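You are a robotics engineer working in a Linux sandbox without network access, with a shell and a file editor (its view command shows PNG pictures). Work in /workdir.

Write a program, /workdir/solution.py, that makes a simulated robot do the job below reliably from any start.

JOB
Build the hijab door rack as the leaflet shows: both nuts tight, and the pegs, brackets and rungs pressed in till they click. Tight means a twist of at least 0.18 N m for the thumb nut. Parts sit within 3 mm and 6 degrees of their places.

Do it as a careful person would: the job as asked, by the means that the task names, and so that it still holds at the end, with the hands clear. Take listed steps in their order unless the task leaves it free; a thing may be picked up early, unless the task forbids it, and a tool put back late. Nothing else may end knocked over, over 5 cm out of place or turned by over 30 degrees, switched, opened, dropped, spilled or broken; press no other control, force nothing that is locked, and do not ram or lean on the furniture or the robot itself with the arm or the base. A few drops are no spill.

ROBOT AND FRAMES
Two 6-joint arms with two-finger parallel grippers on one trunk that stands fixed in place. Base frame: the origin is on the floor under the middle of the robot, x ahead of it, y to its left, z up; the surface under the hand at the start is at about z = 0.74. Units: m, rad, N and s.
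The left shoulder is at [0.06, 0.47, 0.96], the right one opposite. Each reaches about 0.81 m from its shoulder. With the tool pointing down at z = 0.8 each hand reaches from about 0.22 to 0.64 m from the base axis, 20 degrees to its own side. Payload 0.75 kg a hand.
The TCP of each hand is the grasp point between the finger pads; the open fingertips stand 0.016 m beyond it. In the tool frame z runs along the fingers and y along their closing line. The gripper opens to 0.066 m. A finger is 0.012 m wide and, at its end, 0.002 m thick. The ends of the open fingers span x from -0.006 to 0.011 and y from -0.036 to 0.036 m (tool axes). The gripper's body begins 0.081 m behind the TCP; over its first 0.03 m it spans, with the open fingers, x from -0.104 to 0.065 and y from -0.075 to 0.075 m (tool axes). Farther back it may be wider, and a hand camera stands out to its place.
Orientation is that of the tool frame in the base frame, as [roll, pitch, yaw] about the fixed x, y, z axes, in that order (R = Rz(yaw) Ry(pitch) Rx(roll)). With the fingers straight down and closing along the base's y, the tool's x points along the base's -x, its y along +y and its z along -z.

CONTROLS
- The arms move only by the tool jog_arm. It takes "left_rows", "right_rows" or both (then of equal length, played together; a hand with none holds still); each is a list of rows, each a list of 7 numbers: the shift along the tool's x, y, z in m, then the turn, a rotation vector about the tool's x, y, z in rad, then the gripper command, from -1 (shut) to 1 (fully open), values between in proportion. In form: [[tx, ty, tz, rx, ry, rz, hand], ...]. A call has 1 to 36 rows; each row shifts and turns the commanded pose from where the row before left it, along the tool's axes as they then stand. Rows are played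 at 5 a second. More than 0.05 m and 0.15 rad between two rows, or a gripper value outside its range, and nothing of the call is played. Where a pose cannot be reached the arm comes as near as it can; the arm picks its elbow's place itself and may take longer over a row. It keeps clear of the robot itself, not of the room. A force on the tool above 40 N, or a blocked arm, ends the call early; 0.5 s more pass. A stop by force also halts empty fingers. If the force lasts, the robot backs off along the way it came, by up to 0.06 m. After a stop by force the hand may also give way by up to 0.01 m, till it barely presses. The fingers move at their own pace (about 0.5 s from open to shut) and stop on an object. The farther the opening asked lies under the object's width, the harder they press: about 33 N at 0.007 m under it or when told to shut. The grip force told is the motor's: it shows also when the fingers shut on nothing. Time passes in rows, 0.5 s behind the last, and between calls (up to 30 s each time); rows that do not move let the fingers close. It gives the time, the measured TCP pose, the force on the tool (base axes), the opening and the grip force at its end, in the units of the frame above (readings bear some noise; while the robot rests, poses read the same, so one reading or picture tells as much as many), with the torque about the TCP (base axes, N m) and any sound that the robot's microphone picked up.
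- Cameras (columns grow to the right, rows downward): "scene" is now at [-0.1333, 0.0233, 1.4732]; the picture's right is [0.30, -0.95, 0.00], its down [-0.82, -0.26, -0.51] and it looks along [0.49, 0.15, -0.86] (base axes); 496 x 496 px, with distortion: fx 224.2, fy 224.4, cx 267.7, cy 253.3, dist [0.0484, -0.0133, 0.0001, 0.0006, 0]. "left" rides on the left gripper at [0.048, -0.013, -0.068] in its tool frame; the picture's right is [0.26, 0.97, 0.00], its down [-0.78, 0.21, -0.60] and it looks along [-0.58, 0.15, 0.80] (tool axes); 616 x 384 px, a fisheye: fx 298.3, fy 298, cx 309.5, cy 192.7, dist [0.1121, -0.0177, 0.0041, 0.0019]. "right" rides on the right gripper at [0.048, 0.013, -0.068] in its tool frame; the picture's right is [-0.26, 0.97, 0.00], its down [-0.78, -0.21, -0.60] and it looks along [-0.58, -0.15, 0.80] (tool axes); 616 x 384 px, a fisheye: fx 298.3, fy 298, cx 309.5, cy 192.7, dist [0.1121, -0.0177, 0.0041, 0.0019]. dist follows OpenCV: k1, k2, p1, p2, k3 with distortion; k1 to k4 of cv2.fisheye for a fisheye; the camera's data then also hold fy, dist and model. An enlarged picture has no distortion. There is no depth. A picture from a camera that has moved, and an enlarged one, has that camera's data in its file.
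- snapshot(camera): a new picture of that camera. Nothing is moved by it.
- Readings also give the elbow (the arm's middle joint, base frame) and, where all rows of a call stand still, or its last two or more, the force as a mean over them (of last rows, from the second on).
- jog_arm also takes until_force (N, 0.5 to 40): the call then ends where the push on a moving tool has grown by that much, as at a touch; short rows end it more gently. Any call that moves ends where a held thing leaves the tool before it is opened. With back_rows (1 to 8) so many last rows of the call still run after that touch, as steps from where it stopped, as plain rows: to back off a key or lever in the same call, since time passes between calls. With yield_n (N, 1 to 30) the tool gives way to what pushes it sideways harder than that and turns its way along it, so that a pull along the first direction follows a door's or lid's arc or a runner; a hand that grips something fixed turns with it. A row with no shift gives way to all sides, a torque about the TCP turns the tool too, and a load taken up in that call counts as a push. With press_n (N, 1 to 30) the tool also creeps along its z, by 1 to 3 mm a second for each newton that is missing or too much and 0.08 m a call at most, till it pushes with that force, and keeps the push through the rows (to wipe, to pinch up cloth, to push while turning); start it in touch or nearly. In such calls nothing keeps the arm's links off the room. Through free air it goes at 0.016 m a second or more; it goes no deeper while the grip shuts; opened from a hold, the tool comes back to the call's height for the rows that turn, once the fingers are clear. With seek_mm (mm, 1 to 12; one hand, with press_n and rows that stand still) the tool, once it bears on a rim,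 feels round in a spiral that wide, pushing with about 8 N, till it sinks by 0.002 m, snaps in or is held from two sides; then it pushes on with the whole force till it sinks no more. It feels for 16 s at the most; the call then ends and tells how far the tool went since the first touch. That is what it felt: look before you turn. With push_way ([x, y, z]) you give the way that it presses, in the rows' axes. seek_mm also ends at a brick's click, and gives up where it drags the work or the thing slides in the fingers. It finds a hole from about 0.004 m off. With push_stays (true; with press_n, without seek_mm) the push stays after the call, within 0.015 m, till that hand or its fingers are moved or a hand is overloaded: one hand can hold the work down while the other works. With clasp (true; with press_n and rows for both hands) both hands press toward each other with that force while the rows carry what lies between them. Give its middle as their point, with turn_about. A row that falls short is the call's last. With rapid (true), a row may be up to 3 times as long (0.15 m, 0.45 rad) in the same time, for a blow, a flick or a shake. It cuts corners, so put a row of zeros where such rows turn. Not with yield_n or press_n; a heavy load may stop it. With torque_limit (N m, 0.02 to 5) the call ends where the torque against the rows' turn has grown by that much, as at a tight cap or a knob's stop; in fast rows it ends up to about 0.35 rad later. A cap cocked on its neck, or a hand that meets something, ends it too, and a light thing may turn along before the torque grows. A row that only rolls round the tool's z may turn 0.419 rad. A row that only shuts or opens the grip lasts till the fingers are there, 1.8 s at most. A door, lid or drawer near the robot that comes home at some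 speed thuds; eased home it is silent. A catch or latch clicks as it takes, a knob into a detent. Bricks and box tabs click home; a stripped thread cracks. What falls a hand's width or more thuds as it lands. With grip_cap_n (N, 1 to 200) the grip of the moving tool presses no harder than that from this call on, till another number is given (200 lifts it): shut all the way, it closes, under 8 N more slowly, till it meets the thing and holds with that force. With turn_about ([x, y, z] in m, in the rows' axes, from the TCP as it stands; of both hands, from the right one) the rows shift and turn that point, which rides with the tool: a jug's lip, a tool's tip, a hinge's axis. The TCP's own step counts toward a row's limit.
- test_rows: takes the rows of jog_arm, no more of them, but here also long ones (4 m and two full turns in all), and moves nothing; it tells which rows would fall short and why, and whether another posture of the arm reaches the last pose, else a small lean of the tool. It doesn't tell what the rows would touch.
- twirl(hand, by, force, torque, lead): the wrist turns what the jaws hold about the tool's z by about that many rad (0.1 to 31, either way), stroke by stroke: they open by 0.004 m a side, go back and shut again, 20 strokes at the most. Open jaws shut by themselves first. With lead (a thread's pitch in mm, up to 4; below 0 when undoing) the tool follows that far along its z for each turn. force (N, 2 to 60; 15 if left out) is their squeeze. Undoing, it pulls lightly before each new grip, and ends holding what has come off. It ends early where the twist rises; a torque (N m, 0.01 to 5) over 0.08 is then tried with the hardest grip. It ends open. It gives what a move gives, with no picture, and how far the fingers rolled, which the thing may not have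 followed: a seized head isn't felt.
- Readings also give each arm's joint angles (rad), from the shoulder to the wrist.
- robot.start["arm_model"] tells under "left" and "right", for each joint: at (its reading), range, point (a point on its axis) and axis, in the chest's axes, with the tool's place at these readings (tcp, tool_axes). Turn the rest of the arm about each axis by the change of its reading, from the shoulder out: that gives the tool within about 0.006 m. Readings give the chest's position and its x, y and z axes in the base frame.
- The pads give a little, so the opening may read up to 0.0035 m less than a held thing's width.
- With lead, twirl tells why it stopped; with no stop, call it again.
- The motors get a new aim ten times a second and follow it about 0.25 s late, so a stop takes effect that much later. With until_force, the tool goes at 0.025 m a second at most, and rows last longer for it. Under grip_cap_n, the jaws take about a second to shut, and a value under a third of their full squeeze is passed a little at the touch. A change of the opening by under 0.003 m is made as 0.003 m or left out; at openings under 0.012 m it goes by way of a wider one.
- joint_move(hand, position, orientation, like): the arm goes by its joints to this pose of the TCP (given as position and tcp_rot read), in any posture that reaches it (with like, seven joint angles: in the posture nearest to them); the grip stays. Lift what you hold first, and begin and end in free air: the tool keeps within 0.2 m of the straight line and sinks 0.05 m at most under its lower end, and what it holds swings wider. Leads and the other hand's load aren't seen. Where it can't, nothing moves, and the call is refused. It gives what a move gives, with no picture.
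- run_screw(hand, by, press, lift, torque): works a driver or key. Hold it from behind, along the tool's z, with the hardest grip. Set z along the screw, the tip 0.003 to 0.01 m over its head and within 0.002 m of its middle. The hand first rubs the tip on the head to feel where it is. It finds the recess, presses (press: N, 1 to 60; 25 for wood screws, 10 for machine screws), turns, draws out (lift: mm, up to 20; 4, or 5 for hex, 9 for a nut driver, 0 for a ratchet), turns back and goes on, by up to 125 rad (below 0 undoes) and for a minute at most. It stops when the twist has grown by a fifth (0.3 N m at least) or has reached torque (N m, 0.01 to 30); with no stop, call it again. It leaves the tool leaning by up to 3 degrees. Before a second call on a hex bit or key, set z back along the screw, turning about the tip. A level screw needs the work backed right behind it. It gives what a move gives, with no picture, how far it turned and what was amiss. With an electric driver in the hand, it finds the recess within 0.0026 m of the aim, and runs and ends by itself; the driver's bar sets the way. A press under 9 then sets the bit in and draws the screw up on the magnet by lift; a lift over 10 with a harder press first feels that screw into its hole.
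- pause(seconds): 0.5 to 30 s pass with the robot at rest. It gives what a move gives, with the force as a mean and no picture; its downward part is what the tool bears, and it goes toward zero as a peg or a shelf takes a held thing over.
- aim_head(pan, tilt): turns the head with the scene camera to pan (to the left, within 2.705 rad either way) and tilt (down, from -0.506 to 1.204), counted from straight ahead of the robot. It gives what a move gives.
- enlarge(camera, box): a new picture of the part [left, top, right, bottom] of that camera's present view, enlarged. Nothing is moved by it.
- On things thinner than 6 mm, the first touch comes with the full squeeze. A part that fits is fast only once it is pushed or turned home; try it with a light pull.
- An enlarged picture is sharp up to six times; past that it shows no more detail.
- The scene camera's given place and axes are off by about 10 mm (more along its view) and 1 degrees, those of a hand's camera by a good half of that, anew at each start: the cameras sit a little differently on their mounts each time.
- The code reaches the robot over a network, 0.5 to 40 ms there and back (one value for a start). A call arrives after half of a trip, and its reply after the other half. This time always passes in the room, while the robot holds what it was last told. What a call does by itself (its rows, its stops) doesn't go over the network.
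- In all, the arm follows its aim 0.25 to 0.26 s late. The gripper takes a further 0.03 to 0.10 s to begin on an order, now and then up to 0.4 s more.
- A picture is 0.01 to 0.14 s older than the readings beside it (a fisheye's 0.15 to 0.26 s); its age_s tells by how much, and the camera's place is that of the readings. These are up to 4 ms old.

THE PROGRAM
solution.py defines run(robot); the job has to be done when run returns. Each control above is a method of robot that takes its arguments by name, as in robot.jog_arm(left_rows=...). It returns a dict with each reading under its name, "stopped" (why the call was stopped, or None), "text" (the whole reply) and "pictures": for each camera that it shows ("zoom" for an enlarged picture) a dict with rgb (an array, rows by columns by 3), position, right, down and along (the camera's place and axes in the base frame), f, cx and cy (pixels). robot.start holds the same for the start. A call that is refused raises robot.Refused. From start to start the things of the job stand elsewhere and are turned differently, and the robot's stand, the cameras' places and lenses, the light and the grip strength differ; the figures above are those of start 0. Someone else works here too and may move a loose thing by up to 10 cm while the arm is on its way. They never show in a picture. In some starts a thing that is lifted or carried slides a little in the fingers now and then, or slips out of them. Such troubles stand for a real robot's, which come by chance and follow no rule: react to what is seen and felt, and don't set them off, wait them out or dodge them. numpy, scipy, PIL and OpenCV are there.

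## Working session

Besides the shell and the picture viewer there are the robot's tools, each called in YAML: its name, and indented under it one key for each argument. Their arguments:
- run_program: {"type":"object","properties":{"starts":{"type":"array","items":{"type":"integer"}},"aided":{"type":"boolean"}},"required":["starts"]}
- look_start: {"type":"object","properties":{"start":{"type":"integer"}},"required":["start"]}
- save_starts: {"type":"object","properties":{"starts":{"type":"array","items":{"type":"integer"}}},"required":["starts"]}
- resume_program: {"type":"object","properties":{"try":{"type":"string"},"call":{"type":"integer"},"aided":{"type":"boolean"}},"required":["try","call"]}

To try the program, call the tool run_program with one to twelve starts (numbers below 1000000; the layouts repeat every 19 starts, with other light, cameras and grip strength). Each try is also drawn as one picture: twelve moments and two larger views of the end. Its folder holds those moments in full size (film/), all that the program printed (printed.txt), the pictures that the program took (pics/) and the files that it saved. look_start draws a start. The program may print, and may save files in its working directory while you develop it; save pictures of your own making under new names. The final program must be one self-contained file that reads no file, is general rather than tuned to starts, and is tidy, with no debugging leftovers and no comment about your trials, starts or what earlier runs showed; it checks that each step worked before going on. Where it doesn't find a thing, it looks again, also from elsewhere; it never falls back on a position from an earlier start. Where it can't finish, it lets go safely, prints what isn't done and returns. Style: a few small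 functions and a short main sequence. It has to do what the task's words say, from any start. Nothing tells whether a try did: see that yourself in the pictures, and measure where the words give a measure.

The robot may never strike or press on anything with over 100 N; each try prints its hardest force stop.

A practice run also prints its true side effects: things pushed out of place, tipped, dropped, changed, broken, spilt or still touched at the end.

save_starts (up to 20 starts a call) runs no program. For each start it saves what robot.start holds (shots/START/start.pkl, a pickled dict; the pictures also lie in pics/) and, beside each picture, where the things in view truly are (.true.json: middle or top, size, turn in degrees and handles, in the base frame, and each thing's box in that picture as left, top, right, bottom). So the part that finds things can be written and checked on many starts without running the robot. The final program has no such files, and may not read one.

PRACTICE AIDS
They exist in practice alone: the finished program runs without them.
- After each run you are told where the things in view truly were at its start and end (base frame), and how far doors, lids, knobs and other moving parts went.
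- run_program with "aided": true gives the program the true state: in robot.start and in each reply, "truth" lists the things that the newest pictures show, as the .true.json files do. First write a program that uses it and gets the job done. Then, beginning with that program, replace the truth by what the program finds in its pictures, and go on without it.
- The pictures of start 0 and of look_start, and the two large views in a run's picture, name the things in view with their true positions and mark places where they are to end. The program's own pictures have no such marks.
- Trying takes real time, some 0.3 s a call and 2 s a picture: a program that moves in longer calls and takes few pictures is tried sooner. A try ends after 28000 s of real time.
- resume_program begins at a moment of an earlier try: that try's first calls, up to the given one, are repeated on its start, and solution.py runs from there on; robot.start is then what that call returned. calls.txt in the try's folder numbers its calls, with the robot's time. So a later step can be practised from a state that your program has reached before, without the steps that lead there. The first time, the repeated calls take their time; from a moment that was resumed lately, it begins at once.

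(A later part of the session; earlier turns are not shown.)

run_program:
  starts: [73,35]

```text
start 73: the program ran to its end; ended at 78 s after 55 calls; force stops 0; side effects: none; picture: runs/045_start73/film.png
truly, at the start (base frame, m): rack frame middle [0.519, 0.223, 0.755], turned -92.0 degrees; hanging plate middle [0.477, 0.545, 0.755], turned -80.0 degrees; hanging plate middle [0.573, 0.562, 0.755], turned -80.0 degrees; rung bracket middle [0.338, -0.19, 0.761], turned -127.0 degrees; rung bracket middle [0.427, -0.183, 0.761], turned -92.0 degrees; rung bracket middle [0.442, -0.144, 0.761], turned -80.0 degrees; rung bracket middle [0.502, -0.167, 0.761], turned -104.0 degrees; rung bracket middle [0.664, -0.073, 0.761], turned -94.0 degrees; rung bracket middle [0.559, -0.192, 0.761], turned -94.0 degrees; rung middle [0.464, -0.001, 0.759], turned -2.0 degrees; rung middle [0.462, -0.049, 0.759], turned -2.0 degrees; rung middle [0.461, -0.097, 0.759], turned -2.0 degrees; scarf peg middle [0.355, 0.449, 0.773], turned 90.0 degrees; scarf peg middle [0.409, 0.449, 0.773], turned 90.0 degrees; scarf peg middle [0.463, 0.449, 0.773], turned 90.0 degrees; scarf peg middle [0.517, 0.449, 0.773], turned 90.0 degrees
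truly, at the end (base frame, m): rack frame middle [0.519, 0.223, 0.755], turned -92.0 degrees; hanging plate middle [0.477, 0.545, 0.755], turned -80.0 degrees; hanging plate middle [0.573, 0.562, 0.755], turned -80.0 degrees; rung bracket middle [0.338, -0.19, 0.761], turned -127.0 degrees; rung bracket middle [0.427, -0.183, 0.761], turned -92.0 degrees; rung bracket middle [0.442, -0.144, 0.761], turned -80.0 degrees; rung bracket middle [0.502, -0.167, 0.761], turned -104.0 degrees; rung bracket middle [0.664, -0.073, 0.761], turned -94.0 degrees; rung bracket middle [0.559, -0.192, 0.761], turned -94.0 degrees; rung middle [0.464, -0.001, 0.759], turned -2.0 degrees; rung middle [0.462, -0.049, 0.759], turned -2.0 degrees; rung middle [0.461, -0.097, 0.759], turned -2.0 degrees; scarf peg middle [0.355, 0.449, 0.773], turned 90.0 degrees; scarf peg middle [0.409, 0.449, 0.773], turned 90.0 degrees; scarf peg middle [0.463, 0.449, 0.773], turned 90.0 degrees; scarf peg middle [0.517, 0.449, 0.773], turned 90.0 degrees

start 35: the program ran to its end; ended at 77 s after 55 calls; force stops 0; side effects: none; picture: runs/045_start35/film.png
truly, at the start (base frame, m): rack frame middle [0.519, 0.223, 0.755], turned -92.0 degrees; hanging plate middle [0.477, 0.545, 0.755], turned -80.0 degrees; hanging plate middle [0.573, 0.562, 0.755], turned -80.0 degrees; rung bracket middle [0.338, -0.19, 0.761], turned -127.0 degrees; rung bracket middle [0.427, -0.183, 0.761], turned -92.0 degrees; rung bracket middle [0.442, -0.144, 0.761], turned -80.0 degrees; rung bracket middle [0.502, -0.167, 0.761], turned -104.0 degrees; rung bracket middle [0.664, -0.073, 0.761], turned -94.0 degrees; rung bracket middle [0.559, -0.192, 0.761], turned -94.0 degrees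; rung middle [0.464, -0.001, 0.759], turned -2.0 degrees; rung middle [0.462, -0.049, 0.759], turned -2.0 degrees; rung middle [0.461, -0.097, 0.759], turned -2.0 degrees; scarf peg middle [0.355, 0.449, 0.773], turned 90.0 degrees; scarf peg middle [0.409, 0.449, 0.773], turned 90.0 degrees; scarf peg middle [0.463, 0.449, 0.773], turned 90.0 degrees; scarf peg middle [0.517, 0.449, 0.773], turned 90.0 degrees
truly, at the end (base frame, m): rack frame middle [0.519, 0.223, 0.755], turned -92.0 degrees; hanging plate middle [0.477, 0.545, 0.755], turned -80.0 degrees; hanging plate middle [0.573, 0.562, 0.755], turned -80.0 degrees; rung bracket middle [0.338, -0.19, 0.761], turned -127.0 degrees; rung bracket middle [0.427, -0.183, 0.761], turned -92.0 degrees; rung bracket middle [0.442, -0.144, 0.761], turned -80.0 degrees; rung bracket middle [0.502, -0.167, 0.761], turned -104.0 degrees; rung bracket middle [0.664, -0.073, 0.761], turned -94.0 degrees; rung bracket middle [0.559, -0.192, 0.761], turned -94.0 degrees; rung middle [0.464, -0.001, 0.759], turned -2.0 degrees; rung middle [0.462, -0.049, 0.759], turned -2.0 degrees; rung middle [0.461, -0.097, 0.759], turned -2.0 degrees; scarf peg middle [0.355, 0.449, 0.773], turned 90.0 degrees; scarf peg middle [0.409, 0.449, 0.773], turned 90.0 degrees; scarf peg middle [0.463, 0.449, 0.773], turned 90.0 degrees; scarf peg middle [0.517, 0.449, 0.773], turned 90.0 degrees
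```

```bash
cd /workdir && head -5 runs/045_start*/notes.txt | cut -c1-220
```

```text
==> runs/045_start35/notes.txt <==
[17] left 0.70 59.4/34.9/11 59.4/34.9/11 60.8/36.1/11 60.8/36.1/10 63.1/35.5/5 63.2/35.4/6 65.1/35.8/15 65.2/35.7/15 66.7/35.7/2 66.7/35.9/3
[35] left 0.34 58.9/35.8/10 59.0/35.8/10 61.0/36.1/15 61.0/36.1/14 63.2/35.7/16 63.2/35.6/14 65.0/35.9/13 65.1/35.7/12 65.8/35.2/26 65.8/35.2/26
[53] right 0.20 59.1/35.4/6 59.1/35.4/7 61.1/35.5/8 61.2/35.3/6 62.9/35.2/2 62.9/35.5/1 64.7/35.7/1 64.9/36.0/7 66.9/35.1/3 67.0/35.0/2

==> runs/045_start73/notes.txt <==
[17] left 0.70 59.7/34.4/17 59.8/34.3/16 61.0/36.0/12 61.0/36.0/13 63.2/35.5/10 63.2/35.4/10 64.8/35.3/3 64.8/35.4/3 66.8/36.1/11 66.8/36.0/12
[35] left 0.34 59.2/35.5/11 59.2/35.5/11 61.8/34.9/19 61.8/34.8/17 63.5/35.3/15 63.5/35.4/15 65.6/34.8/19 65.7/34.7/18 65.9/35.7/17 65.9/35.7/17
[53] right 0.20 59.4/35.2/7 59.4/35.2/7 60.8/35.6/1 60.7/35.8/2 63.3/35.5/10 63.3/35.5/9 65.4/35.3/8 65.3/35.5/7 66.7/35.5/6 66.7/35.5/5
```

```bash
cd /workdir && wc -l src/*.py && cat src/c_arm.py
```

```text
  332 src/a_core.py
  165 src/b_parts.py
  290 src/c_arm.py
  138 src/d_find.py
   41 src/e_plan.py
  660 src/f_job.py
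 1626 total


# ---------------------------------------------------------------- an arm

JOINTS = [0, 1, 3, 4, 5, 6]
SAG = np.array([[0, 0.25, -0.57, 0, 0, 0], [0, 2.7, 0, 1.8, 1.8, 0]]) * DEG
MARGIN = np.array([0.08, 0.005, 0.08, 0.08, 0.08, 0.08])
STIFFNESS = np.array([100, 280, 280, 25, 110, 10])
PLAY = np.array([[0.24, 0.2, 0.5, 0.17, 0.19, 0.38], [0, -1.05, 0, 0, 0, 0]]) * DEG


def difference(A, B):
    """The shift and the turn from pose A to pose B, in the base's axes."""
    return np.r_[B[:3, 3] - A[:3, 3], cv2.Rodrigues(B[:3, :3] @ A[:3, :3].T)[0].ravel()]


class Trouble(Exception):
    """A step went wrong, and may be tried again."""


class Blocked(Trouble):
    """The hand came down on something unforeseen."""


class Arm:
    """One arm. Poses are true ones: the readings' errors are learnt from pictures and taken out."""

    def __init__(self, robot, hand):
        self.robot, self.hand = robot, hand
        model, chest = robot.start['arm_model'][hand], np.array(robot.start['chest position'])
        self.rest, self.limits = np.array(model['at'])[JOINTS], np.array(model['range'])[JOINTS].T
        self.points, self.axes = np.array(model['point'])[JOINTS] + chest, unit(np.array(model['axis'])[JOINTS])
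        self.screws = np.zeros((6, 4, 4))
        self.screws[:, :3, :3] = np.cross(np.eye(3), self.axes[:, None])
        self.screws[:, :3, 3] = np.cross(self.points, self.axes)
        self.tip = pose(model['tcp'] + chest, Rotation.from_matrix(np.array(model['tool_axes']).T).as_matrix())
        self.errors, self.base, self.offsets, self.sights = np.zeros(12), np.eye(4), np.zeros(6), []
        self.opening, self.way, self.snaps = OPEN, np.zeros(6), 0
        self.read(robot.start)
        self.mount = inv(self.tool) @ View(robot.start['pictures'][hand]).told

    def chain(self, q):
        """The tool's pose as it reads at these joint angles, and its Jacobian."""
        T, points, axes = np.eye(4), [], []
        for screw, point, axis, angle in zip(self.screws, self.points, self.axes, q - self.rest):
            points.append(T[:3, :3] @ point + T[:3, 3])
            axes.append(T[:3, :3] @ axis)
            T = T + T @ screw @ (np.sin(angle) * np.eye(4) + (1 - np.cos(angle)) * screw)
        T = T @ self.tip
        return T, np.r_[np.cross(axes, T[:3, 3] - points).T, np.transpose(axes)]

    def unchain(self, goal, q):
        """Joint angles near q at which the tool reads as goal, or None."""
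        for _ in range(40):
            T, J = self.chain(q)
            miss = difference(T, goal)
            if np.abs(miss).max() < 1e-6:
                return q
            step = np.linalg.solve(J.T @ J + 1e-5 * np.eye(6), J.T @ miss)
            q = q + step * min(1, 0.5 / np.abs(step).max())
            q[2] = max(q[2], 0.1)

    def solve(self, T, near=None):
        """The joint readings that bring the tool to the true pose T, or None."""
        q = self.unchain(inv(self.base) @ T, self.rest if near is None else near + self.offsets)
        if q is not None:
            q = wrap(q - self.offsets)
            if ((q > self.limits[0] + MARGIN) & (q < self.limits[1] - MARGIN)).all():
                return q

    def strain(self, poses):
        """How awkward each of these tool poses is: far out, close in, near the trunk, leaning or turned away."""
        wrists = poses[:, :3, 3] - 0.2 * poses[:, :3, 2] - apply(self.base, self.points[1])
        out, far = np.linalg.norm(wrists[:, :2], axis=1), np.linalg.norm(wrists, axis=1)
        x, z = (poses[:, k, :3] @ HAND.T + poses[:, k, 3:] for k in (0, 2))
        room = (x + np.maximum(z - 0.85, 0)).min(1)
        lean = np.arccos(np.clip(-poses[:, 2, 2], -1, 1))
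        away = wrap(np.arctan2(-poses[:, 1, 0], -poses[:, 0, 0]) - np.arctan2(wrists[:, 1], wrists[:, 0]))
        terms = np.array([(far - 0.555) / 0.02, (0.28 - out) / 0.06, (0.19 - room) / 0.012,
                          lean / 0.4, abs(poses[:, 2, 1]) / 0.25, abs(away) / 1.5])
        return np.where(far > 0.596, np.inf, (np.maximum(terms, 0) ** 2).sum(0))

    def reaches(self, T):
        postures = [self.solve(up(T, height)) for height in (-0.005, 0.05)]
        return all(q is not None and q[4] > 0.3 for q in postures)

    def nearer(self, T):
        """T, drawn as far toward the shoulder as it takes to reach it."""
        poses = (pose((self.points[1] - T[:3, 3]) * (part, part, 0)) @ T for part in np.arange(0, 0.5, 0.02))
        return next((S for S in poses if self.strain(S[None])[0] < 12 and self.reaches(S)), T)

    def read(self, reply):
        self.reply = {key.replace(self.hand + '_', ''): value for key, value in reply.items()}
        told = pose(self.reply['position'], Rotation.from_euler('xyz', self.reply['tcp_rot']).as_matrix())
        rough = np.array(self.reply['joint angles'])[JOINTS]
        fine = self.unchain(told, rough)
        self.q = fine if fine is not None and np.abs(fine - rough).max() < 0.02 else rough
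        self.gap = self.reply['finger_gap']

    def place(self, q):
        return self.base @ self.chain(q + self.offsets)[0]

    @property
    def tool(self):
        return self.place(self.q)

    @property
    def goal(self):
        return self.place(self.plan)

    def call(self, control, **options):
        self.read(getattr(self.robot, control)(**options))
        self.snaps += 'snap' in self.reply['text'].partition('heard')[2]

    def jog(self, steps):
        rows = [[*map(float, step), 2 * self.opening / OPEN - 1] for step in steps]
        self.call('jog_arm', **{self.hand + '_rows': rows})

    def aim(self, q):
        """The joint angles to ask for, so that the joints come to rest at q for all their sag and friction."""
        self.way = np.clip(0.8 * self.way + (q + self.bias - self.asked) / (0.3 * DEG), -1, 1)
        self.plan, self.asked, lever = q, q + self.bias, self.chain(q)[1][2]
        return self.asked + SAG[0] + SAG[1] * lever + (PLAY[0] + PLAY[1] * lever) * self.way

    def posture(self, T, near=None):
        q = self.solve(T, near)
        if q is None:
            raise Trouble(f'the {self.hand} arm cannot reach there')
        return q

    def travel(self, T):
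        """Go through free air to T, by the joints."""
        self.asked, self.bias = self.q, np.zeros(6)
        self.lead = self.aim(self.posture(T))
        goal = self.chain(self.lead)[0]
        self.call('joint_move', hand=self.hand, position=goal[:3, 3].tolist(),
                  orientation=Rotation.from_matrix(goal[:3, :3]).as_euler('xyz').tolist(),
                  like=np.insert(self.lead, 2, 0).tolist())
        self.go_on()

    def go_on(self):
        if self.reply['stopped']:
            raise Trouble(self.reply['stopped'])

    def follow(self, leads):
        """Play the way through these postures; if the arm falls short, reckon on from where it is."""
        poses, short = [self.chain(self.lead)[0]], False
        for q in leads:
            count = int(np.linalg.norm(difference(poses[-1], self.chain(q)[0]) / np.repeat([0.045, 0.135], 3))) + 1
            poses += [self.chain(between)[0] for between in np.linspace(self.lead, q, count + 1)[1:]]
            self.lead = q
        steps = [twist(inv(a) @ b) for a, b in zip(poses, poses[1:])]
        for k in range(0, len(steps), 36):
            self.jog(steps[k:k + 36])
            self.go_on()
            short = short or 'out of reach' in self.reply['text']
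        if short:
            self.travel(self.tool)

    def route(self, first, T, pace):
        """The postures on the straight way from the posture first to T, turning as the joints allow."""
        last, start = self.posture(T), self.place(first)[:3, 3]
        count = int(max(np.linalg.norm(T[:3, 3] - start) / pace, np.linalg.norm(last - first) / 0.09)) + 1
        for part in np.arange(1, count + 1) / count:
            q = first + (last - first) * part
            yield self.posture(pose(start + (T[:3, 3] - start) * part, self.place(q)[:3, :3]), q)

    def line(self, *goals, pace=0.025):
        """Go straight from goal to goal."""
        routes, leads = [[self.plan]], []
        for T in goals:
            routes.append(list(self.route(routes[-1][-1], T, pace)))
        for T, route in zip(goals, routes[1:]):
            if np.linalg.norm((T - self.goal)[:3, 3]) > 0.05:
                self.bias = np.zeros(6)
            leads += [self.aim(q) for q in route]
        self.follow(leads)

    def rise(self, height):
        """Go straight up from wherever a touch has left the tool, and take up the reckoning again."""
        count = int(height / 0.015) + 1
        self.jog([[*self.tool[2, :3] * height / count, 0, 0, 0]] * count)
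        self.travel(self.tool)

    def bear(self, forces, point):
        """Push with about these forces in turn at this point of the tool, as far down as it now is."""
        T, J = self.chain(self.q + self.offsets)
        lever = T[:3, :3] @ point
        rest = self.aim(self.posture(up(self.goal, -self.miss(point)[2]), self.plan))
        self.follow([rest + J.T @ np.r_[force, np.cross(lever, force)] / STIFFNESS for force in forces])

    def press(self, travel):
        """Bear down on what the shut fingertips touch, harder and harder, till it snaps in."""
        floor, before = apply(self.tool, TIP)[2] - travel, self.snaps
        for force in range(8, 45, 5):
            self.bear([(0, 0, -force)] * 2, TIP)
            note('  press', force, self.reply['contact_force'], self.miss(TIP) / MM, apply(self.tool, TIP)[2] / MM)  # DEV
            astray = np.linalg.norm(self.miss(TIP)[:2]) > 4 * MM or apply(self.tool, TIP)[2] < floor
            if self.snaps > before or astray or np.linalg.norm(self.reply['contact_force']) > 34:
                break
        self.bear([(0, 0, 0)], TIP)

    def miss(self, point):
        return apply(self.goal, point) - apply(self.tool, point)

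    def steer(self, point, drop=0.0):
        """Take out most of how far this point of the tool is off sideways, while going down by drop."""
        T, J = self.chain(self.q + self.offsets)
        ease = np.array([0.1, drop > 0, drop > 0, 2, 2, 0])
        sway = (J[:3] + np.cross(J[3:].T, T[:3, :3] @ point).T) * ease
        fix = self.miss(point) * [0.7, 0.7, 0]
        fix /= max(1, np.linalg.norm(fix) / (2 * MM))
        self.bias = self.bias + ease * (sway.T @ np.linalg.solve(sway @ sway.T + 0.004 * np.eye(3), fix))
        self.line(up(self.goal, -drop))
        if self.reply['contact_force'][2] > 20:
            raise Blocked('the hand has met something')

    def land(self, T, point, tolerance, beyond=0.0):
        """Come down to T in small steps, with this point of the tool true sideways.

        The joints stick and jump when they turn round, so a poor approach is begun again from above.
        """
        for tries in range(4):
            self.bias = np.zeros(6)
            self.line(up(T, 0.026), up(T, 0.014))
            for _ in range(9):
                gap, aside = apply(self.tool, point)[2] - apply(T, point)[2], np.linalg.norm(self.miss(point)[:2])
                if gap < 4 * MM:
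                    break
                self.steer(point, 3 * MM)
            note('  land', gap / MM, self.miss(point) / MM)  # DEV
            if aside < tolerance * (1 + tries / 5):
                break
        self.line(up(self.goal, -gap - beyond))

    def centre(self, T, point):
        """Go to T near by and stay there, with this point of the tool true sideways."""
        self.line(T)
        self.relax()
        for _ in range(5):
            if np.linalg.norm(self.miss(point)[:2]) > MM:
                self.steer(point)

    def relax(self):
        """Take off the extra that the last move needed against friction, lest the joints creep on."""
        self.way = np.zeros(6)
        self.follow([self.aim(self.plan)])

    def wind(self, angle):
        """Roll the hand about its own axis; above zero tightens."""
        count = int(abs(angle) / 0.41) + 1
        self.plan, self.asked, self.lead = (q - np.eye(6)[5] * angle for q in (self.plan, self.asked, self.lead))
        self.jog([np.eye(6)[5] * angle / count] * count + [np.zeros(6)] * 2)
        self.go_on()

    def grip(self, opening):
        self.opening = opening
        self.jog([np.zeros(6)] * 2)
        self.go_on()

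    def look(self):
        self.call('pause', seconds=0.5)
        view = View(self.robot.snapshot(camera=self.hand)['pictures'][self.hand], self.tool @ self.mount)
        view.blinds = [(solid.at(self.tool), MM) for solid in finger_shape(self.gap).solids]
        return view

    def find_mount(self):
        """Learn where the camera truly sits on the hand, from the fingers' edges in its picture."""
        view = View(self.robot.snapshot(camera=self.hand)['pictures'][self.hand], self.mount)
        T, match = locate(view, finger_shape(self.gap), np.eye(4), np.eye(4), (7, 6, 8, 0.6, 0.6, 0.6), 40000, 30)
        if match < 0.62:
            raise Trouble(f'the {self.hand} fingers are not to be made out')
        self.mount = inv(T) @ self.mount

    def mounted(self, errors):
        return pose(self.points[0] + errors[:3], errors[3:6]) @ pose(-self.points[0])

    def learn(self, camera):
        """Refit the joints' offsets, knowing where the camera now truly is."""
        self.sights.append((self.q, camera @ inv(self.mount)))
        scatter_ = np.repeat([MM, 0.3 * DEG], 3)
        spread = np.r_[0.015, 0.015, 0.003, [0.008] * 3, [0.06] * 6]

        def misses(x):
            base = self.mounted(x)
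            return np.r_[np.ravel([difference(base @ self.chain(q + x[6:])[0], T) / scatter_
                                   for q, T in self.sights]), x / spread]
        x = least_squares(misses, self.errors, loss='soft_l1').x
        self.errors, self.base, self.offsets = x, self.mounted(x), x[6:]
        note('learn', x[:3] / MM, x[3:] / DEG, 'res', misses(x)[:-12].reshape(-1, 6).std(0))  # DEV
```

```bash
cd /workdir && sed -n 1,420p src/f_job.py
```

```text
# ---------------------------------------------------------------- the bench: what lies where

PARK = {'left': shift(0.25, 0.5, 1.05) @ DOWN, 'right': shift(0.3, -0.42, 1.05) @ DOWN}
LOOKS = {'left': [(-100, 0, 200, 0, 0), (-40, 60, 130, -50, 0), (-100, 30, 130, 40, 0), (-80, -40, 130, 0, -15),
                  (0, 120, 110, -30, 10), (20, 60, 150, 10, -20)],
         'right': [(-40, -90, 210, 65, -25), (-70, -160, 140, 20, -10), (0, -120, 130, 90, -25),
                   (-60, -40, 140, 60, -35), (20, -180, 180, 110, -20), (-70, -170, 120, 90, 0)]}
HEAD_AIMS = [(0.2, 0.75), (0.3, 0.85), (0.22, 0.95)]
HANDLES = [(grip, OPEN) for grip in holds([(-25, 110, 2), (-75, 110, 2)], (0,), (10, 25), 18, 4)]
YARD = grid((0.1, 0.07, 0.04, 0), (-0.085, -0.05, -0.015))
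LOOKOUTS = [(grip, OPEN) for grip in holds([(0, 0, 0)], (0,), (0, 20, 40), 70, -15)]
Part = namedtuple('Part', 'kind pose')


def others(parts, but):
    """These parts, but for the one at this pose."""
    return [Part(kind, T) for kind, T in parts if but is None or np.linalg.norm(kind.middle(T) - kind.middle(but)) > MM]


class Bench:
    """The arms, the frame with what is fitted to it, the loose parts and the one that is held."""

    def __init__(self, robot):
        self.robot, self.left, self.right = robot, Arm(robot, 'left'), Arm(robot, 'right')
        self.arm, self.frame, self.fitted, self.loose, self.load = None, None, [], [], None
        self.levellings, self.edge, self.clutter, self.homes = {}, None, np.zeros((0, 3)), None
        self.vacated, self.heard = [], 0

    def clicks(self):
        return self.left.snaps + self.right.snaps

    def built(self):
        return [Part(kind, self.frame @ seat) for kind, seat in self.fitted]

    def missing(self, kind):
        return sum(other is kind for other, _ in STEPS) - sum(other is kind for other, _ in self.fitted + self.loose)

    def solids(self):
        return FRAME.at(self.frame).solids + [kind.hull.at(T) for kind, T in self.built() + self.loose]

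    def dots(self, but=None):
        """Points all over what stands in the way, but for the part at this pose."""
        parts = [apply(T, kind.dots) for kind, T in others(self.built() + self.loose, but)]
        return np.concatenate([self.clutter, *parts] + [apply(self.frame, FRAME_DOTS)] * (but is not self.frame))

    def use(self, arm):
        """One arm works at a time; the other waits out of the way and out of the head's view."""
        if self.arm not in (None, arm):
            glide(self, self.arm, PARK[self.arm.hand])
        self.arm = arm
        return arm


class Load:
    """A part in the fingers."""

    def __init__(self, choice, kind, origin):
        self.arm, self.kind, self.origin, self.opening = choice.arm, kind, origin, choice.opening
        self.hold, self.seat = inv(self.arm.tool) @ origin, None
        self.hold[1, 3] -= kind.middle(self.hold)[1]

    @property
    def pose(self):
        return self.arm.tool @ self.hold

    @property
    def lead(self):
        return apply(self.hold, self.kind.lead)

    def is_held(self):
        return abs(self.arm.gap - self.opening + SLACK) < 5 * MM

    def see(self, view):
        """See how it now sits in the fingers."""
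        for spread in ((2.5, 0.7, 2.5, 1.5, 4, 3), (6, 1, 6, 3, 15, 10)):
            T, match = locate(view, self.kind.close, self.pose, self.arm.tool @ shift(*TIP * 0.75), spread)
            if match > 0.55:
                break
        show('held', view, [(self.kind.shape, T)])  # DEV
        note('held', self.kind.name, match, mm(shift(*-TIP) @ inv(self.arm.tool) @ T @ inv(self.hold) @ shift(*TIP)))  # DEV
        if match < 0.45 or not self.is_held():
            raise Trouble(f'the {self.kind.name} does not sit in the fingers as it did')
        self.hold = inv(self.arm.tool) @ T
        view.blinds += [(solid.at(T), MM) for solid in self.kind.shape.solids]


def photograph(bench, pan, tilt):
    """The head's pictures of the table, set level by the frame in them, whose pose is noted."""
    scene = View(bench.robot.aim_head(pan=pan, tilt=tilt)['pictures'].get('scene')
                 or bench.robot.snapshot(camera='scene')['pictures']['scene'])
    views = [zoom(bench.robot, scene, *tile) for tile in TILES]
    keep('survey', dict(zooms=[view.picture for view in views], truth=bench.robot.truth))  # DEV
    if (pan, tilt) not in bench.levellings:
        T, eye = find_frame(views, (0.03, 0.03, 0.03)), scene.told[:3, 3]
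        righting = pose(eye, np.cross(T[:3, 2], (0, 0, 1))) @ pose(-eye)
        bench.levellings[pan, tilt] = up(righting, TABLE - (righting @ T)[2, 3])
    for view in views:
        view.camera = bench.levellings[pan, tilt] @ view.told
    bench.frame = level(find_frame(views, (5e-4, 2e-3, 2e-3)))
    add_tints(views)
    return views


def survey(bench):
    """With both arms out of the way, photograph the table; from other angles if the frame does not show."""
    bench.use(None)
    for aim in HEAD_AIMS[:-1]:
        with suppress(Trouble):
            return photograph(bench, *aim)
    return photograph(bench, *HEAD_AIMS[-1])


def take_stock(bench):
    """Find all the parts as they are laid out, the table's edge and what else stands about."""
    views, bench.loose = survey(bench), []
    for kind, count in ((NUT, 2), (RUNG, 3), (STRIP, 1), (BRACKET, 6), (PLATE, 2)):
        bench.loose += [Part(kind, T) for T in find_parts(views, kind, kind.rests[:1], count, bench.solids())]
    strips = [T for kind, T in bench.loose if kind is STRIP]
    if not strips:
        raise Trouble('the pegs are not to be seen')
    bench.loose = [part for part in bench.loose if part.kind is not STRIP] + [Part(PEG, strips[0] @ T) for T in SOCKETS]
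    bench.edge = find_edge(views[0])
    bench.clutter = np.r_[find_clutter(views, bench.dots()), apply(strips[0], STRIP_BASE.dots())]
    for view in views:  # DEV
        show(f'stock{views.index(view)}', view, [(kind.shape, T) for kind, T in bench.loose] + [(FRAME, bench.frame)])  # DEV


def sight_rungs(bench):
    """See anew where the rungs lie along their length, which only the head's camera can tell."""
    views = survey(bench)
    for k, (kind, T) in enumerate(bench.loose):
        if kind is RUNG:
            S, match = max((locate(view, kind.shape, S, S, (2, 2, 0.1, 0.1, 0.1, 0.5), 200, 1)
                            for view in views for S in (T @ shift(x * MM) for x in range(-16, 17, 4))), key=MATCH)
            note('sighted', match, mm(inv(T) @ S))  # DEV
            bench.loose[k] = Part(kind, S if match > 0.45 else T)


def see_frame(bench, view):
    """The frame's pose as the hand in use now has to reckon with it."""
    view.blinds += [(solid.at(T), MM) for kind, T in bench.built() for solid in kind.shape.solids]
    pivot = shift(*bench.arm.tool[:2, 3], TABLE)
    for spread, tries in (((3, 3, 2, 0.3, 0.3, 0.6), 1), ((10, 10, 2, 0.3, 0.3, 3), 8)):
        T, match = locate(view, FRAME, bench.frame, pivot, spread, tries=tries)
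        if match > 0.45:
            show('frame', view, [(FRAME, T)])  # DEV
            bench.frame = level(T)
            return T
    show('noframe', view, [(FRAME, T)])  # DEV
    raise Trouble('the frame is not where it was')


# ---------------------------------------------------------------- moving about

def is_safe(bench, T, dots):
    """Whether the hand in use, and what it holds, pass well clear of everything at T."""
    low = [apply(T, TIP)[None]] + ([apply(T @ bench.load.hold, bench.load.kind.dots)] if bench.load else [])
    low = np.concatenate(low)
    return (low[:, 2].min() > TABLE + 0.029 and dots.query(low)[0].min() > 10 * MM
            and is_clear(up(T, -8 * MM), round(max(bench.arm.opening, bench.arm.gap), 3), dots.data))


def glide(bench, arm, T):
    """Go up, across and down to T, no higher than what stands in between asks."""
    dots = cKDTree(bench.dots())
    for height in np.arange(TABLE + 0.04, 1.06, 0.01):
        first, last = (up(S, max(0, height - S[2, 3])) for S in (arm.goal, T))
        if all(is_safe(bench, arm.place(q), dots) for q in [arm.posture(first), *arm.route(arm.posture(first), last, 0.015)]):
            return arm.line(first, last, T)
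    raise Trouble('there is no clear way')


def calibrate(bench, arm):
    """Learn where the arm truly is, by looking at the frame from several postures."""
    bench.use(arm)
    arm.sights, before = [], bench.frame
    for x, y, z, yaw, tilt in LOOKS[arm.hand]:
        arm.travel(arm.nearer(pose(before[:3, 3] + np.multiply((x, y, z), MM)) @ spin(yaw * DEG) @ pitch(tilt * DEG) @ DOWN))
        view = arm.look()
        spread = np.repeat((4, 1.2) if arm.sights else (14, 3), 3)
        T, match = locate(view, FRAME, before, view.camera, spread, count=6000)
        show('sight', view, [(FRAME, T)])  # DEV
        if match > 0.6:
            arm.learn(before @ inv(T) @ view.camera)
    arm.travel(arm.tool)
    survey(bench)
    if len(arm.sights) < 5 or apart(FRAME_DOTS, before, bench.frame) > 2 * MM:
        raise Trouble(f'the {arm.hand} hand did not get a steady view of the frame')


def frame_homes(bench):
    """Two poses for the frame, between the parts on its left and the rungs on its right.

    At the first the left hand can stand upright over both studs; at the second the table bears all of it.
    """
    shoulder = apply(bench.left.base, bench.left.points[1])
    rungs = max((apply(T, kind.dots)[:, 1].max() for kind, T in bench.loose if kind is RUNG), default=-1)
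    y = min([T[1, 3] - (0.21 if kind is PEG else 0.19) for kind, T in bench.loose
             if kind in (PEG, NUT) and T[1, 3] > bench.frame[1, 3]], default=bench.frame[1, 3])
    y = max(y, rungs + 0.175)
    x = shoulder[0] + np.clip(np.sqrt(0.578 ** 2 - (shoulder[1] - y + STUDS[1][0] * MM) ** 2) - STUDS[1][1] * MM, 0.265, 0.33)
    places = (x, y), (max(bench.edge + 0.138, x, shoulder[0] + 0.3), np.clip(rungs + 0.2, y - 0.06, y))
    return [shift(*place, TABLE) @ spin(-np.pi / 2) for place in places]


def move_frame(bench, goal):
    """Slide the frame by its top bar, unless it lies near enough to this pose."""
    for slack in (20, 12, 12, 20):
        if apart(FRAME_DOTS, goal, bench.frame) < slack * MM:
            return
        arm = bench.use(bench.left)
        handle, arm.opening = must(choose(arm, HANDLES, [bench.frame[None], goal[None]], bench.dots(bench.frame)), 'frame').grip, OPEN
        glide(bench, arm, up(bench.frame @ handle, 0.035))
        arm.land(see_frame(bench, arm.look()) @ handle, TIP, 2 * MM)
        arm.grip(0)
        if abs(arm.gap - 0.05) > 5 * MM:
            raise Trouble('the frame is not in the fingers')
        arm.line(goal @ handle, pace=0.012)
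        arm.grip(OPEN)
        bench.frame = goal
        arm.line(up(arm.goal, 0.05))
        survey(bench)
        note('frame moved', goal[:2, 3] / MM, mm(inv(goal) @ bench.frame))  # DEV
    raise Trouble('the frame does not slide')


# ---------------------------------------------------------------- looking for a lost part

def overlook(bench):
    """Pictures of the whole table by the hands' cameras, which see behind what the head's cannot."""
    views = []
    for y, _ in TILES:
        arm = bench.use(bench.left if y > 0 else bench.right)
        arm.opening = OPEN
        glide(bench, arm, arm.nearer(shift(0.4, y, 0.97) @ pitch(15 * DEG) @ DOWN))
        views.append(arm.look())
        add_tints(views[-1:])
    keep('overlook', dict(zooms=[view.picture for view in views], cameras=[view.camera for view in views]))  # DEV
    return views


def examine(bench, kind, spot, ways):
    """Look from near by whether a part of this kind lies at the spot, and in which of these ways."""
    choices = (choose(arm, LOOKOUTS, [shift(*spot) @ ROUND], bench.dots()) for arm in (bench.left, bench.right))
    choice = min(filter(None, choices), key=lambda choice: choice.strain, default=None)
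    if choice:
        arm, arm.opening = bench.use(choice.arm), OPEN
        glide(bench, arm, choice.poses[0] @ choice.grip)
        view, guesses = arm.look(), [kind.centred(T, spot) for T in ways]
        keep('examine', dict(picture=view.picture, camera=view.camera, blinds=[(s.corners, m) for s, m in view.blinds], spot=spot, kind=kind.name))  # DEV
        T, match = max((locate(view, kind.close, T, shift(*kind.middle(T)), (8, 8, 1, 4, 4, 6), 800, 2) for T in guesses), key=MATCH)
        if match < 0.65:
            T, match = locate(view, kind.close, T, shift(*kind.middle(T)), (3, 3, 3, 15, 15, 10), 6000, 20)
        note('EXAMINED', kind.name, match, kind.middle(T) / MM, T[2, :3])  # DEV
        show('examined', view, [(kind.shape, T)])  # DEV
        if match > 0.55 and is_free(kind, T, bench.solids()):
            bench.loose.append(Part(kind, T))


def find_missing(bench, kind):
    """Look for those parts of this kind that are not where they were, however they may lie now."""
    for look in (survey, overlook):
        if bench.missing(kind):
            for T in find_parts(look(bench), kind, kind.anyhow, bench.missing(kind) + 3, bench.solids()):
                known = any(np.linalg.norm((other.middle(S) - kind.middle(T))[:2]) < 0.02 for other, S in bench.loose)
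                if bench.missing(kind) and not known:
                    examine(bench, kind, kind.middle(T), kind.headings(kind.anyhow, 15))


# ---------------------------------------------------------------- handling a part

def take(bench, kind, choice):
    """Pick up the part at the choice's first pose."""
    arm, noted, grip = bench.use(choice.arm), choice.poses[0], choice.grip
    arm.opening = choice.opening
    glide(bench, arm, up(noted @ grip @ shift(z=-0.025), 0.015))
    view, bench.loose = arm.look(), others(bench.loose, noted)
    spread = (4, 4, 0.7, 0.2, 0.2, 1) if kind is RUNG else (4, 4, 1.5, 0.5, 0.5, 6)
    T, match = locate(view, kind.close, noted, shift(*kind.middle(noted)), spread)
    show('loose', view, [(kind.shape, T)])  # DEV
    if match < 0.45:
        raise Trouble(f'the {kind.name} is not where it was')
    if np.linalg.norm(kind.middle(T) - kind.middle(noted)) > 8 * MM:
        bench.loose.append(Part(kind, T))
        raise Trouble(f'the {kind.name} has shifted')
    try:
        arm.land(T @ grip, TIP, 1.5 * MM)
    except Blocked:
        bench.clutter = np.r_[bench.clutter, apply(arm.tool, TIP + grid([0], (-arm.gap / 2, arm.gap / 2)))]
        raise
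    arm.grip(0)
    bench.load = Load(choice, kind, T)
    note('gripped', arm.gap / MM, (choice.opening - SLACK) / MM, mm(inv(T @ grip) @ arm.tool))  # DEV
    if not bench.load.is_held():
        raise Trouble(f'the {kind.name} is not in the fingers')
    arm.line(up(arm.goal, 0.025), pace=0.008)
    if kind is BRACKET:
        bench.vacated.append(T[:3, 3])


def let_go(bench):
    arm, opening = bench.load.arm, bench.load.opening
    bench.load = None
    arm.grip(opening)
    arm.line(up(arm.goal, 0.035))


def put_down(bench, T):
    """Set the held part down at T."""
    load, arm, kind = bench.load, bench.use(bench.load.arm), bench.load.kind
    tool = T @ inv(load.hold)
    glide(bench, arm, up(tool, 0.032))
    with suppress(Trouble):
        load.see(arm.look())
    arm.land(pose(kind.middle(T) - kind.middle(tool @ load.hold)) @ tool, load.lead, 2 * MM)
    arm.bear([(0, 0, -2)] * 2 + [(0, 0, 0)], load.lead)
    note('put down', mm(inv(T) @ load.pose))  # DEV
    bench.loose.append(Part(kind, kind.centred(T, kind.middle(load.pose))))
    let_go(bench)


def spots(bench, kind, rest, places):
    """The poses at which the part would lie free at one of these places."""
    taken = cKDTree(bench.dots()[:, :2])
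    poses = (kind.centred(T, place) for place in places for T in turned([rest], 15))
    return np.array([T for T in poses if apply(T, kind.dots)[:, 0].min() > bench.edge + 0.01
                     and taken.query(apply(T, kind.hull.corners)[:, :2])[0].min() > 0.02])


def carries(bench, kind, parts, goals, least):
    """For each arm and each of these loose parts, the easiest way to bring it to one of the goals."""
    choices = (choose(arm, kind.grips, [T @ kind.turns, goals], bench.dots(T), least)
               for arm in (bench.left, bench.right) for T in parts if len(goals))
    return sorted(filter(None, choices), key=lambda choice: choice.strain + (choice.arm is bench.right))


def plan_fetch(bench, kind, seats):
    """The next move with a part of this kind, and whether that is to its seat; else it is to a handier place."""
    parts = [T for other, T in bench.loose if other is kind]
    in_the_way = [T for T in parts if (np.abs(kind.middle(inv(bench.frame) @ T)) < FRAME_DOTS.max(0))[:2].all()]
    parts = in_the_way or parts
    direct = carries(bench, kind, parts, seats, 40)
    if direct and (direct[0].strain < 5 or kind is RUNG):
        return direct[0], True
    for places in (apply(bench.frame, YARD), bench.vacated):
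        moves = [move for rest in kind.on_table for move in carries(bench, kind, parts, spots(bench, kind, rest, places), 40)]
        for move in sorted(moves, key=lambda move: (-round(move.poses[0][0, 3], 2), move.strain)):
            if places is bench.vacated or carries(bench, kind, move.poses[1:], seats, 8):
                return move, False
        if direct:
            return direct[0], True
    raise Trouble(f'no {kind.name} is within reach')


def topple(bench, T):
    """Turn a nut that lies on its head or its side toward upright, and let it fall on from there."""
    tilt, height = (100, 15.6) if T[2, 2] < -0.5 else (45, 7.6)
    places = apply(bench.frame, YARD + (-0.04, 0.04, 0))
    goals = np.concatenate([spots(bench, NUT, lying(pitch(a * DEG) @ spin(-15 * DEG), height), places) for a in (tilt, -tilt)])
    choice = must(next(iter(carries(bench, NUT, [T], goals, 40)), None), NUT.name)
    note('STAGE', 'nut', choice.arm.hand, choice.strain, choice.poses[0][:3, 3], choice.poses[1][:3, 3], np.arccos(-choice.grip[2, 2]) / DEG)  # DEV
    take(bench, NUT, choice)
    put_down(bench, choice.poses[1])
    T = bench.loose.pop().pose
    examine(bench, NUT, NUT.middle(T), [S for S in NUT.headings(NUT.on_table, 15) if S[:2, 2] @ T[:2, 2] > -0.1])


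def fetch(bench, kind, seat):
    """Take a loose part so that it can go onto the seat, laying it ready first if need be."""
    for _ in range(6):
        find_missing(bench, kind)
        if kind is RUNG:
            sight_rungs(bench)
        fallen = [T for other, T in bench.loose if other is kind is NUT and T[2, 2] < 0.5]
        if fallen:
            topple(bench, fallen[0])
            continue
        choice, ready = plan_fetch(bench, kind, bench.frame @ seat @ kind.turns)
        note('FETCH' if ready else 'STAGE', kind.name, choice.arm.hand, choice.strain, choice.poses[0][:3, 3], choice.poses[1][:3, 3], np.arccos(-choice.grip[2, 2]) / DEG)  # DEV
        take(bench, kind, choice)
        if ready:
            bench.load.seat = inv(bench.frame) @ choice.poses[1]
            return
        put_down(bench, choice.poses[1])
    raise Trouble(f'no hand can take a {kind.name} the right way')


def present(bench):
    """Hold the part beside its seat, where the camera sees both; gives the seat's pose."""
    load, arm, dots = bench.load, bench.use(bench.load.arm), cKDTree(bench.dots())
    over = up(bench.frame @ load.seat @ inv(load.hold), load.kind.touch + 0.019)
    beside = over @ shift(y=0.025 * np.sign((bench.frame - over)[:3, 3] @ over[:3, 1]))
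    ahead = pose(over[:3, 0] * [-0.015, -0.015, 0]) @ beside
    stands = np.array([ahead, beside, over])
    costs = arm.strain(stands) + (0, 2, 6) + [0 if is_safe(bench, T, dots) else 50 for T in stands]
    glide(bench, arm, stands[np.argmin(costs)])
    view = arm.look()
    load.see(view)
    return see_frame(bench, view) @ load.seat


def feel_in(load, place, aside):
    """Lower the part onto its seat and rub it about lightly, till it sinks; gives its height over the seat."""
    arm, kind = load.arm, load.kind
    arm.land(pose((*aside, kind.touch)) @ place @ inv(load.hold), load.lead, 0.9 * MM, 1.5 * MM)

    def height():
        return apply(inv(place) @ load.pose, kind.lead)[2] - kind.lead[2]
    circle, rubs = np.arange(12) * np.pi / 3, [4, 6.5]
    while height() > kind.loose + MM:
        before = height()
        arm.bear([(0, 0, -4)] * 2, load.lead)
        note('  feel', before / MM, apply(inv(place) @ load.pose, kind.lead) / MM - kind.lead / MM)  # DEV
        if height() > before - 0.7 * MM:
            if not rubs:
                break
            force = rubs.pop(0)
            arm.bear([(2 * np.cos(a), 2 * np.sin(a), -force) for a in circle] + [(0, 0, -force)], load.lead)
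```

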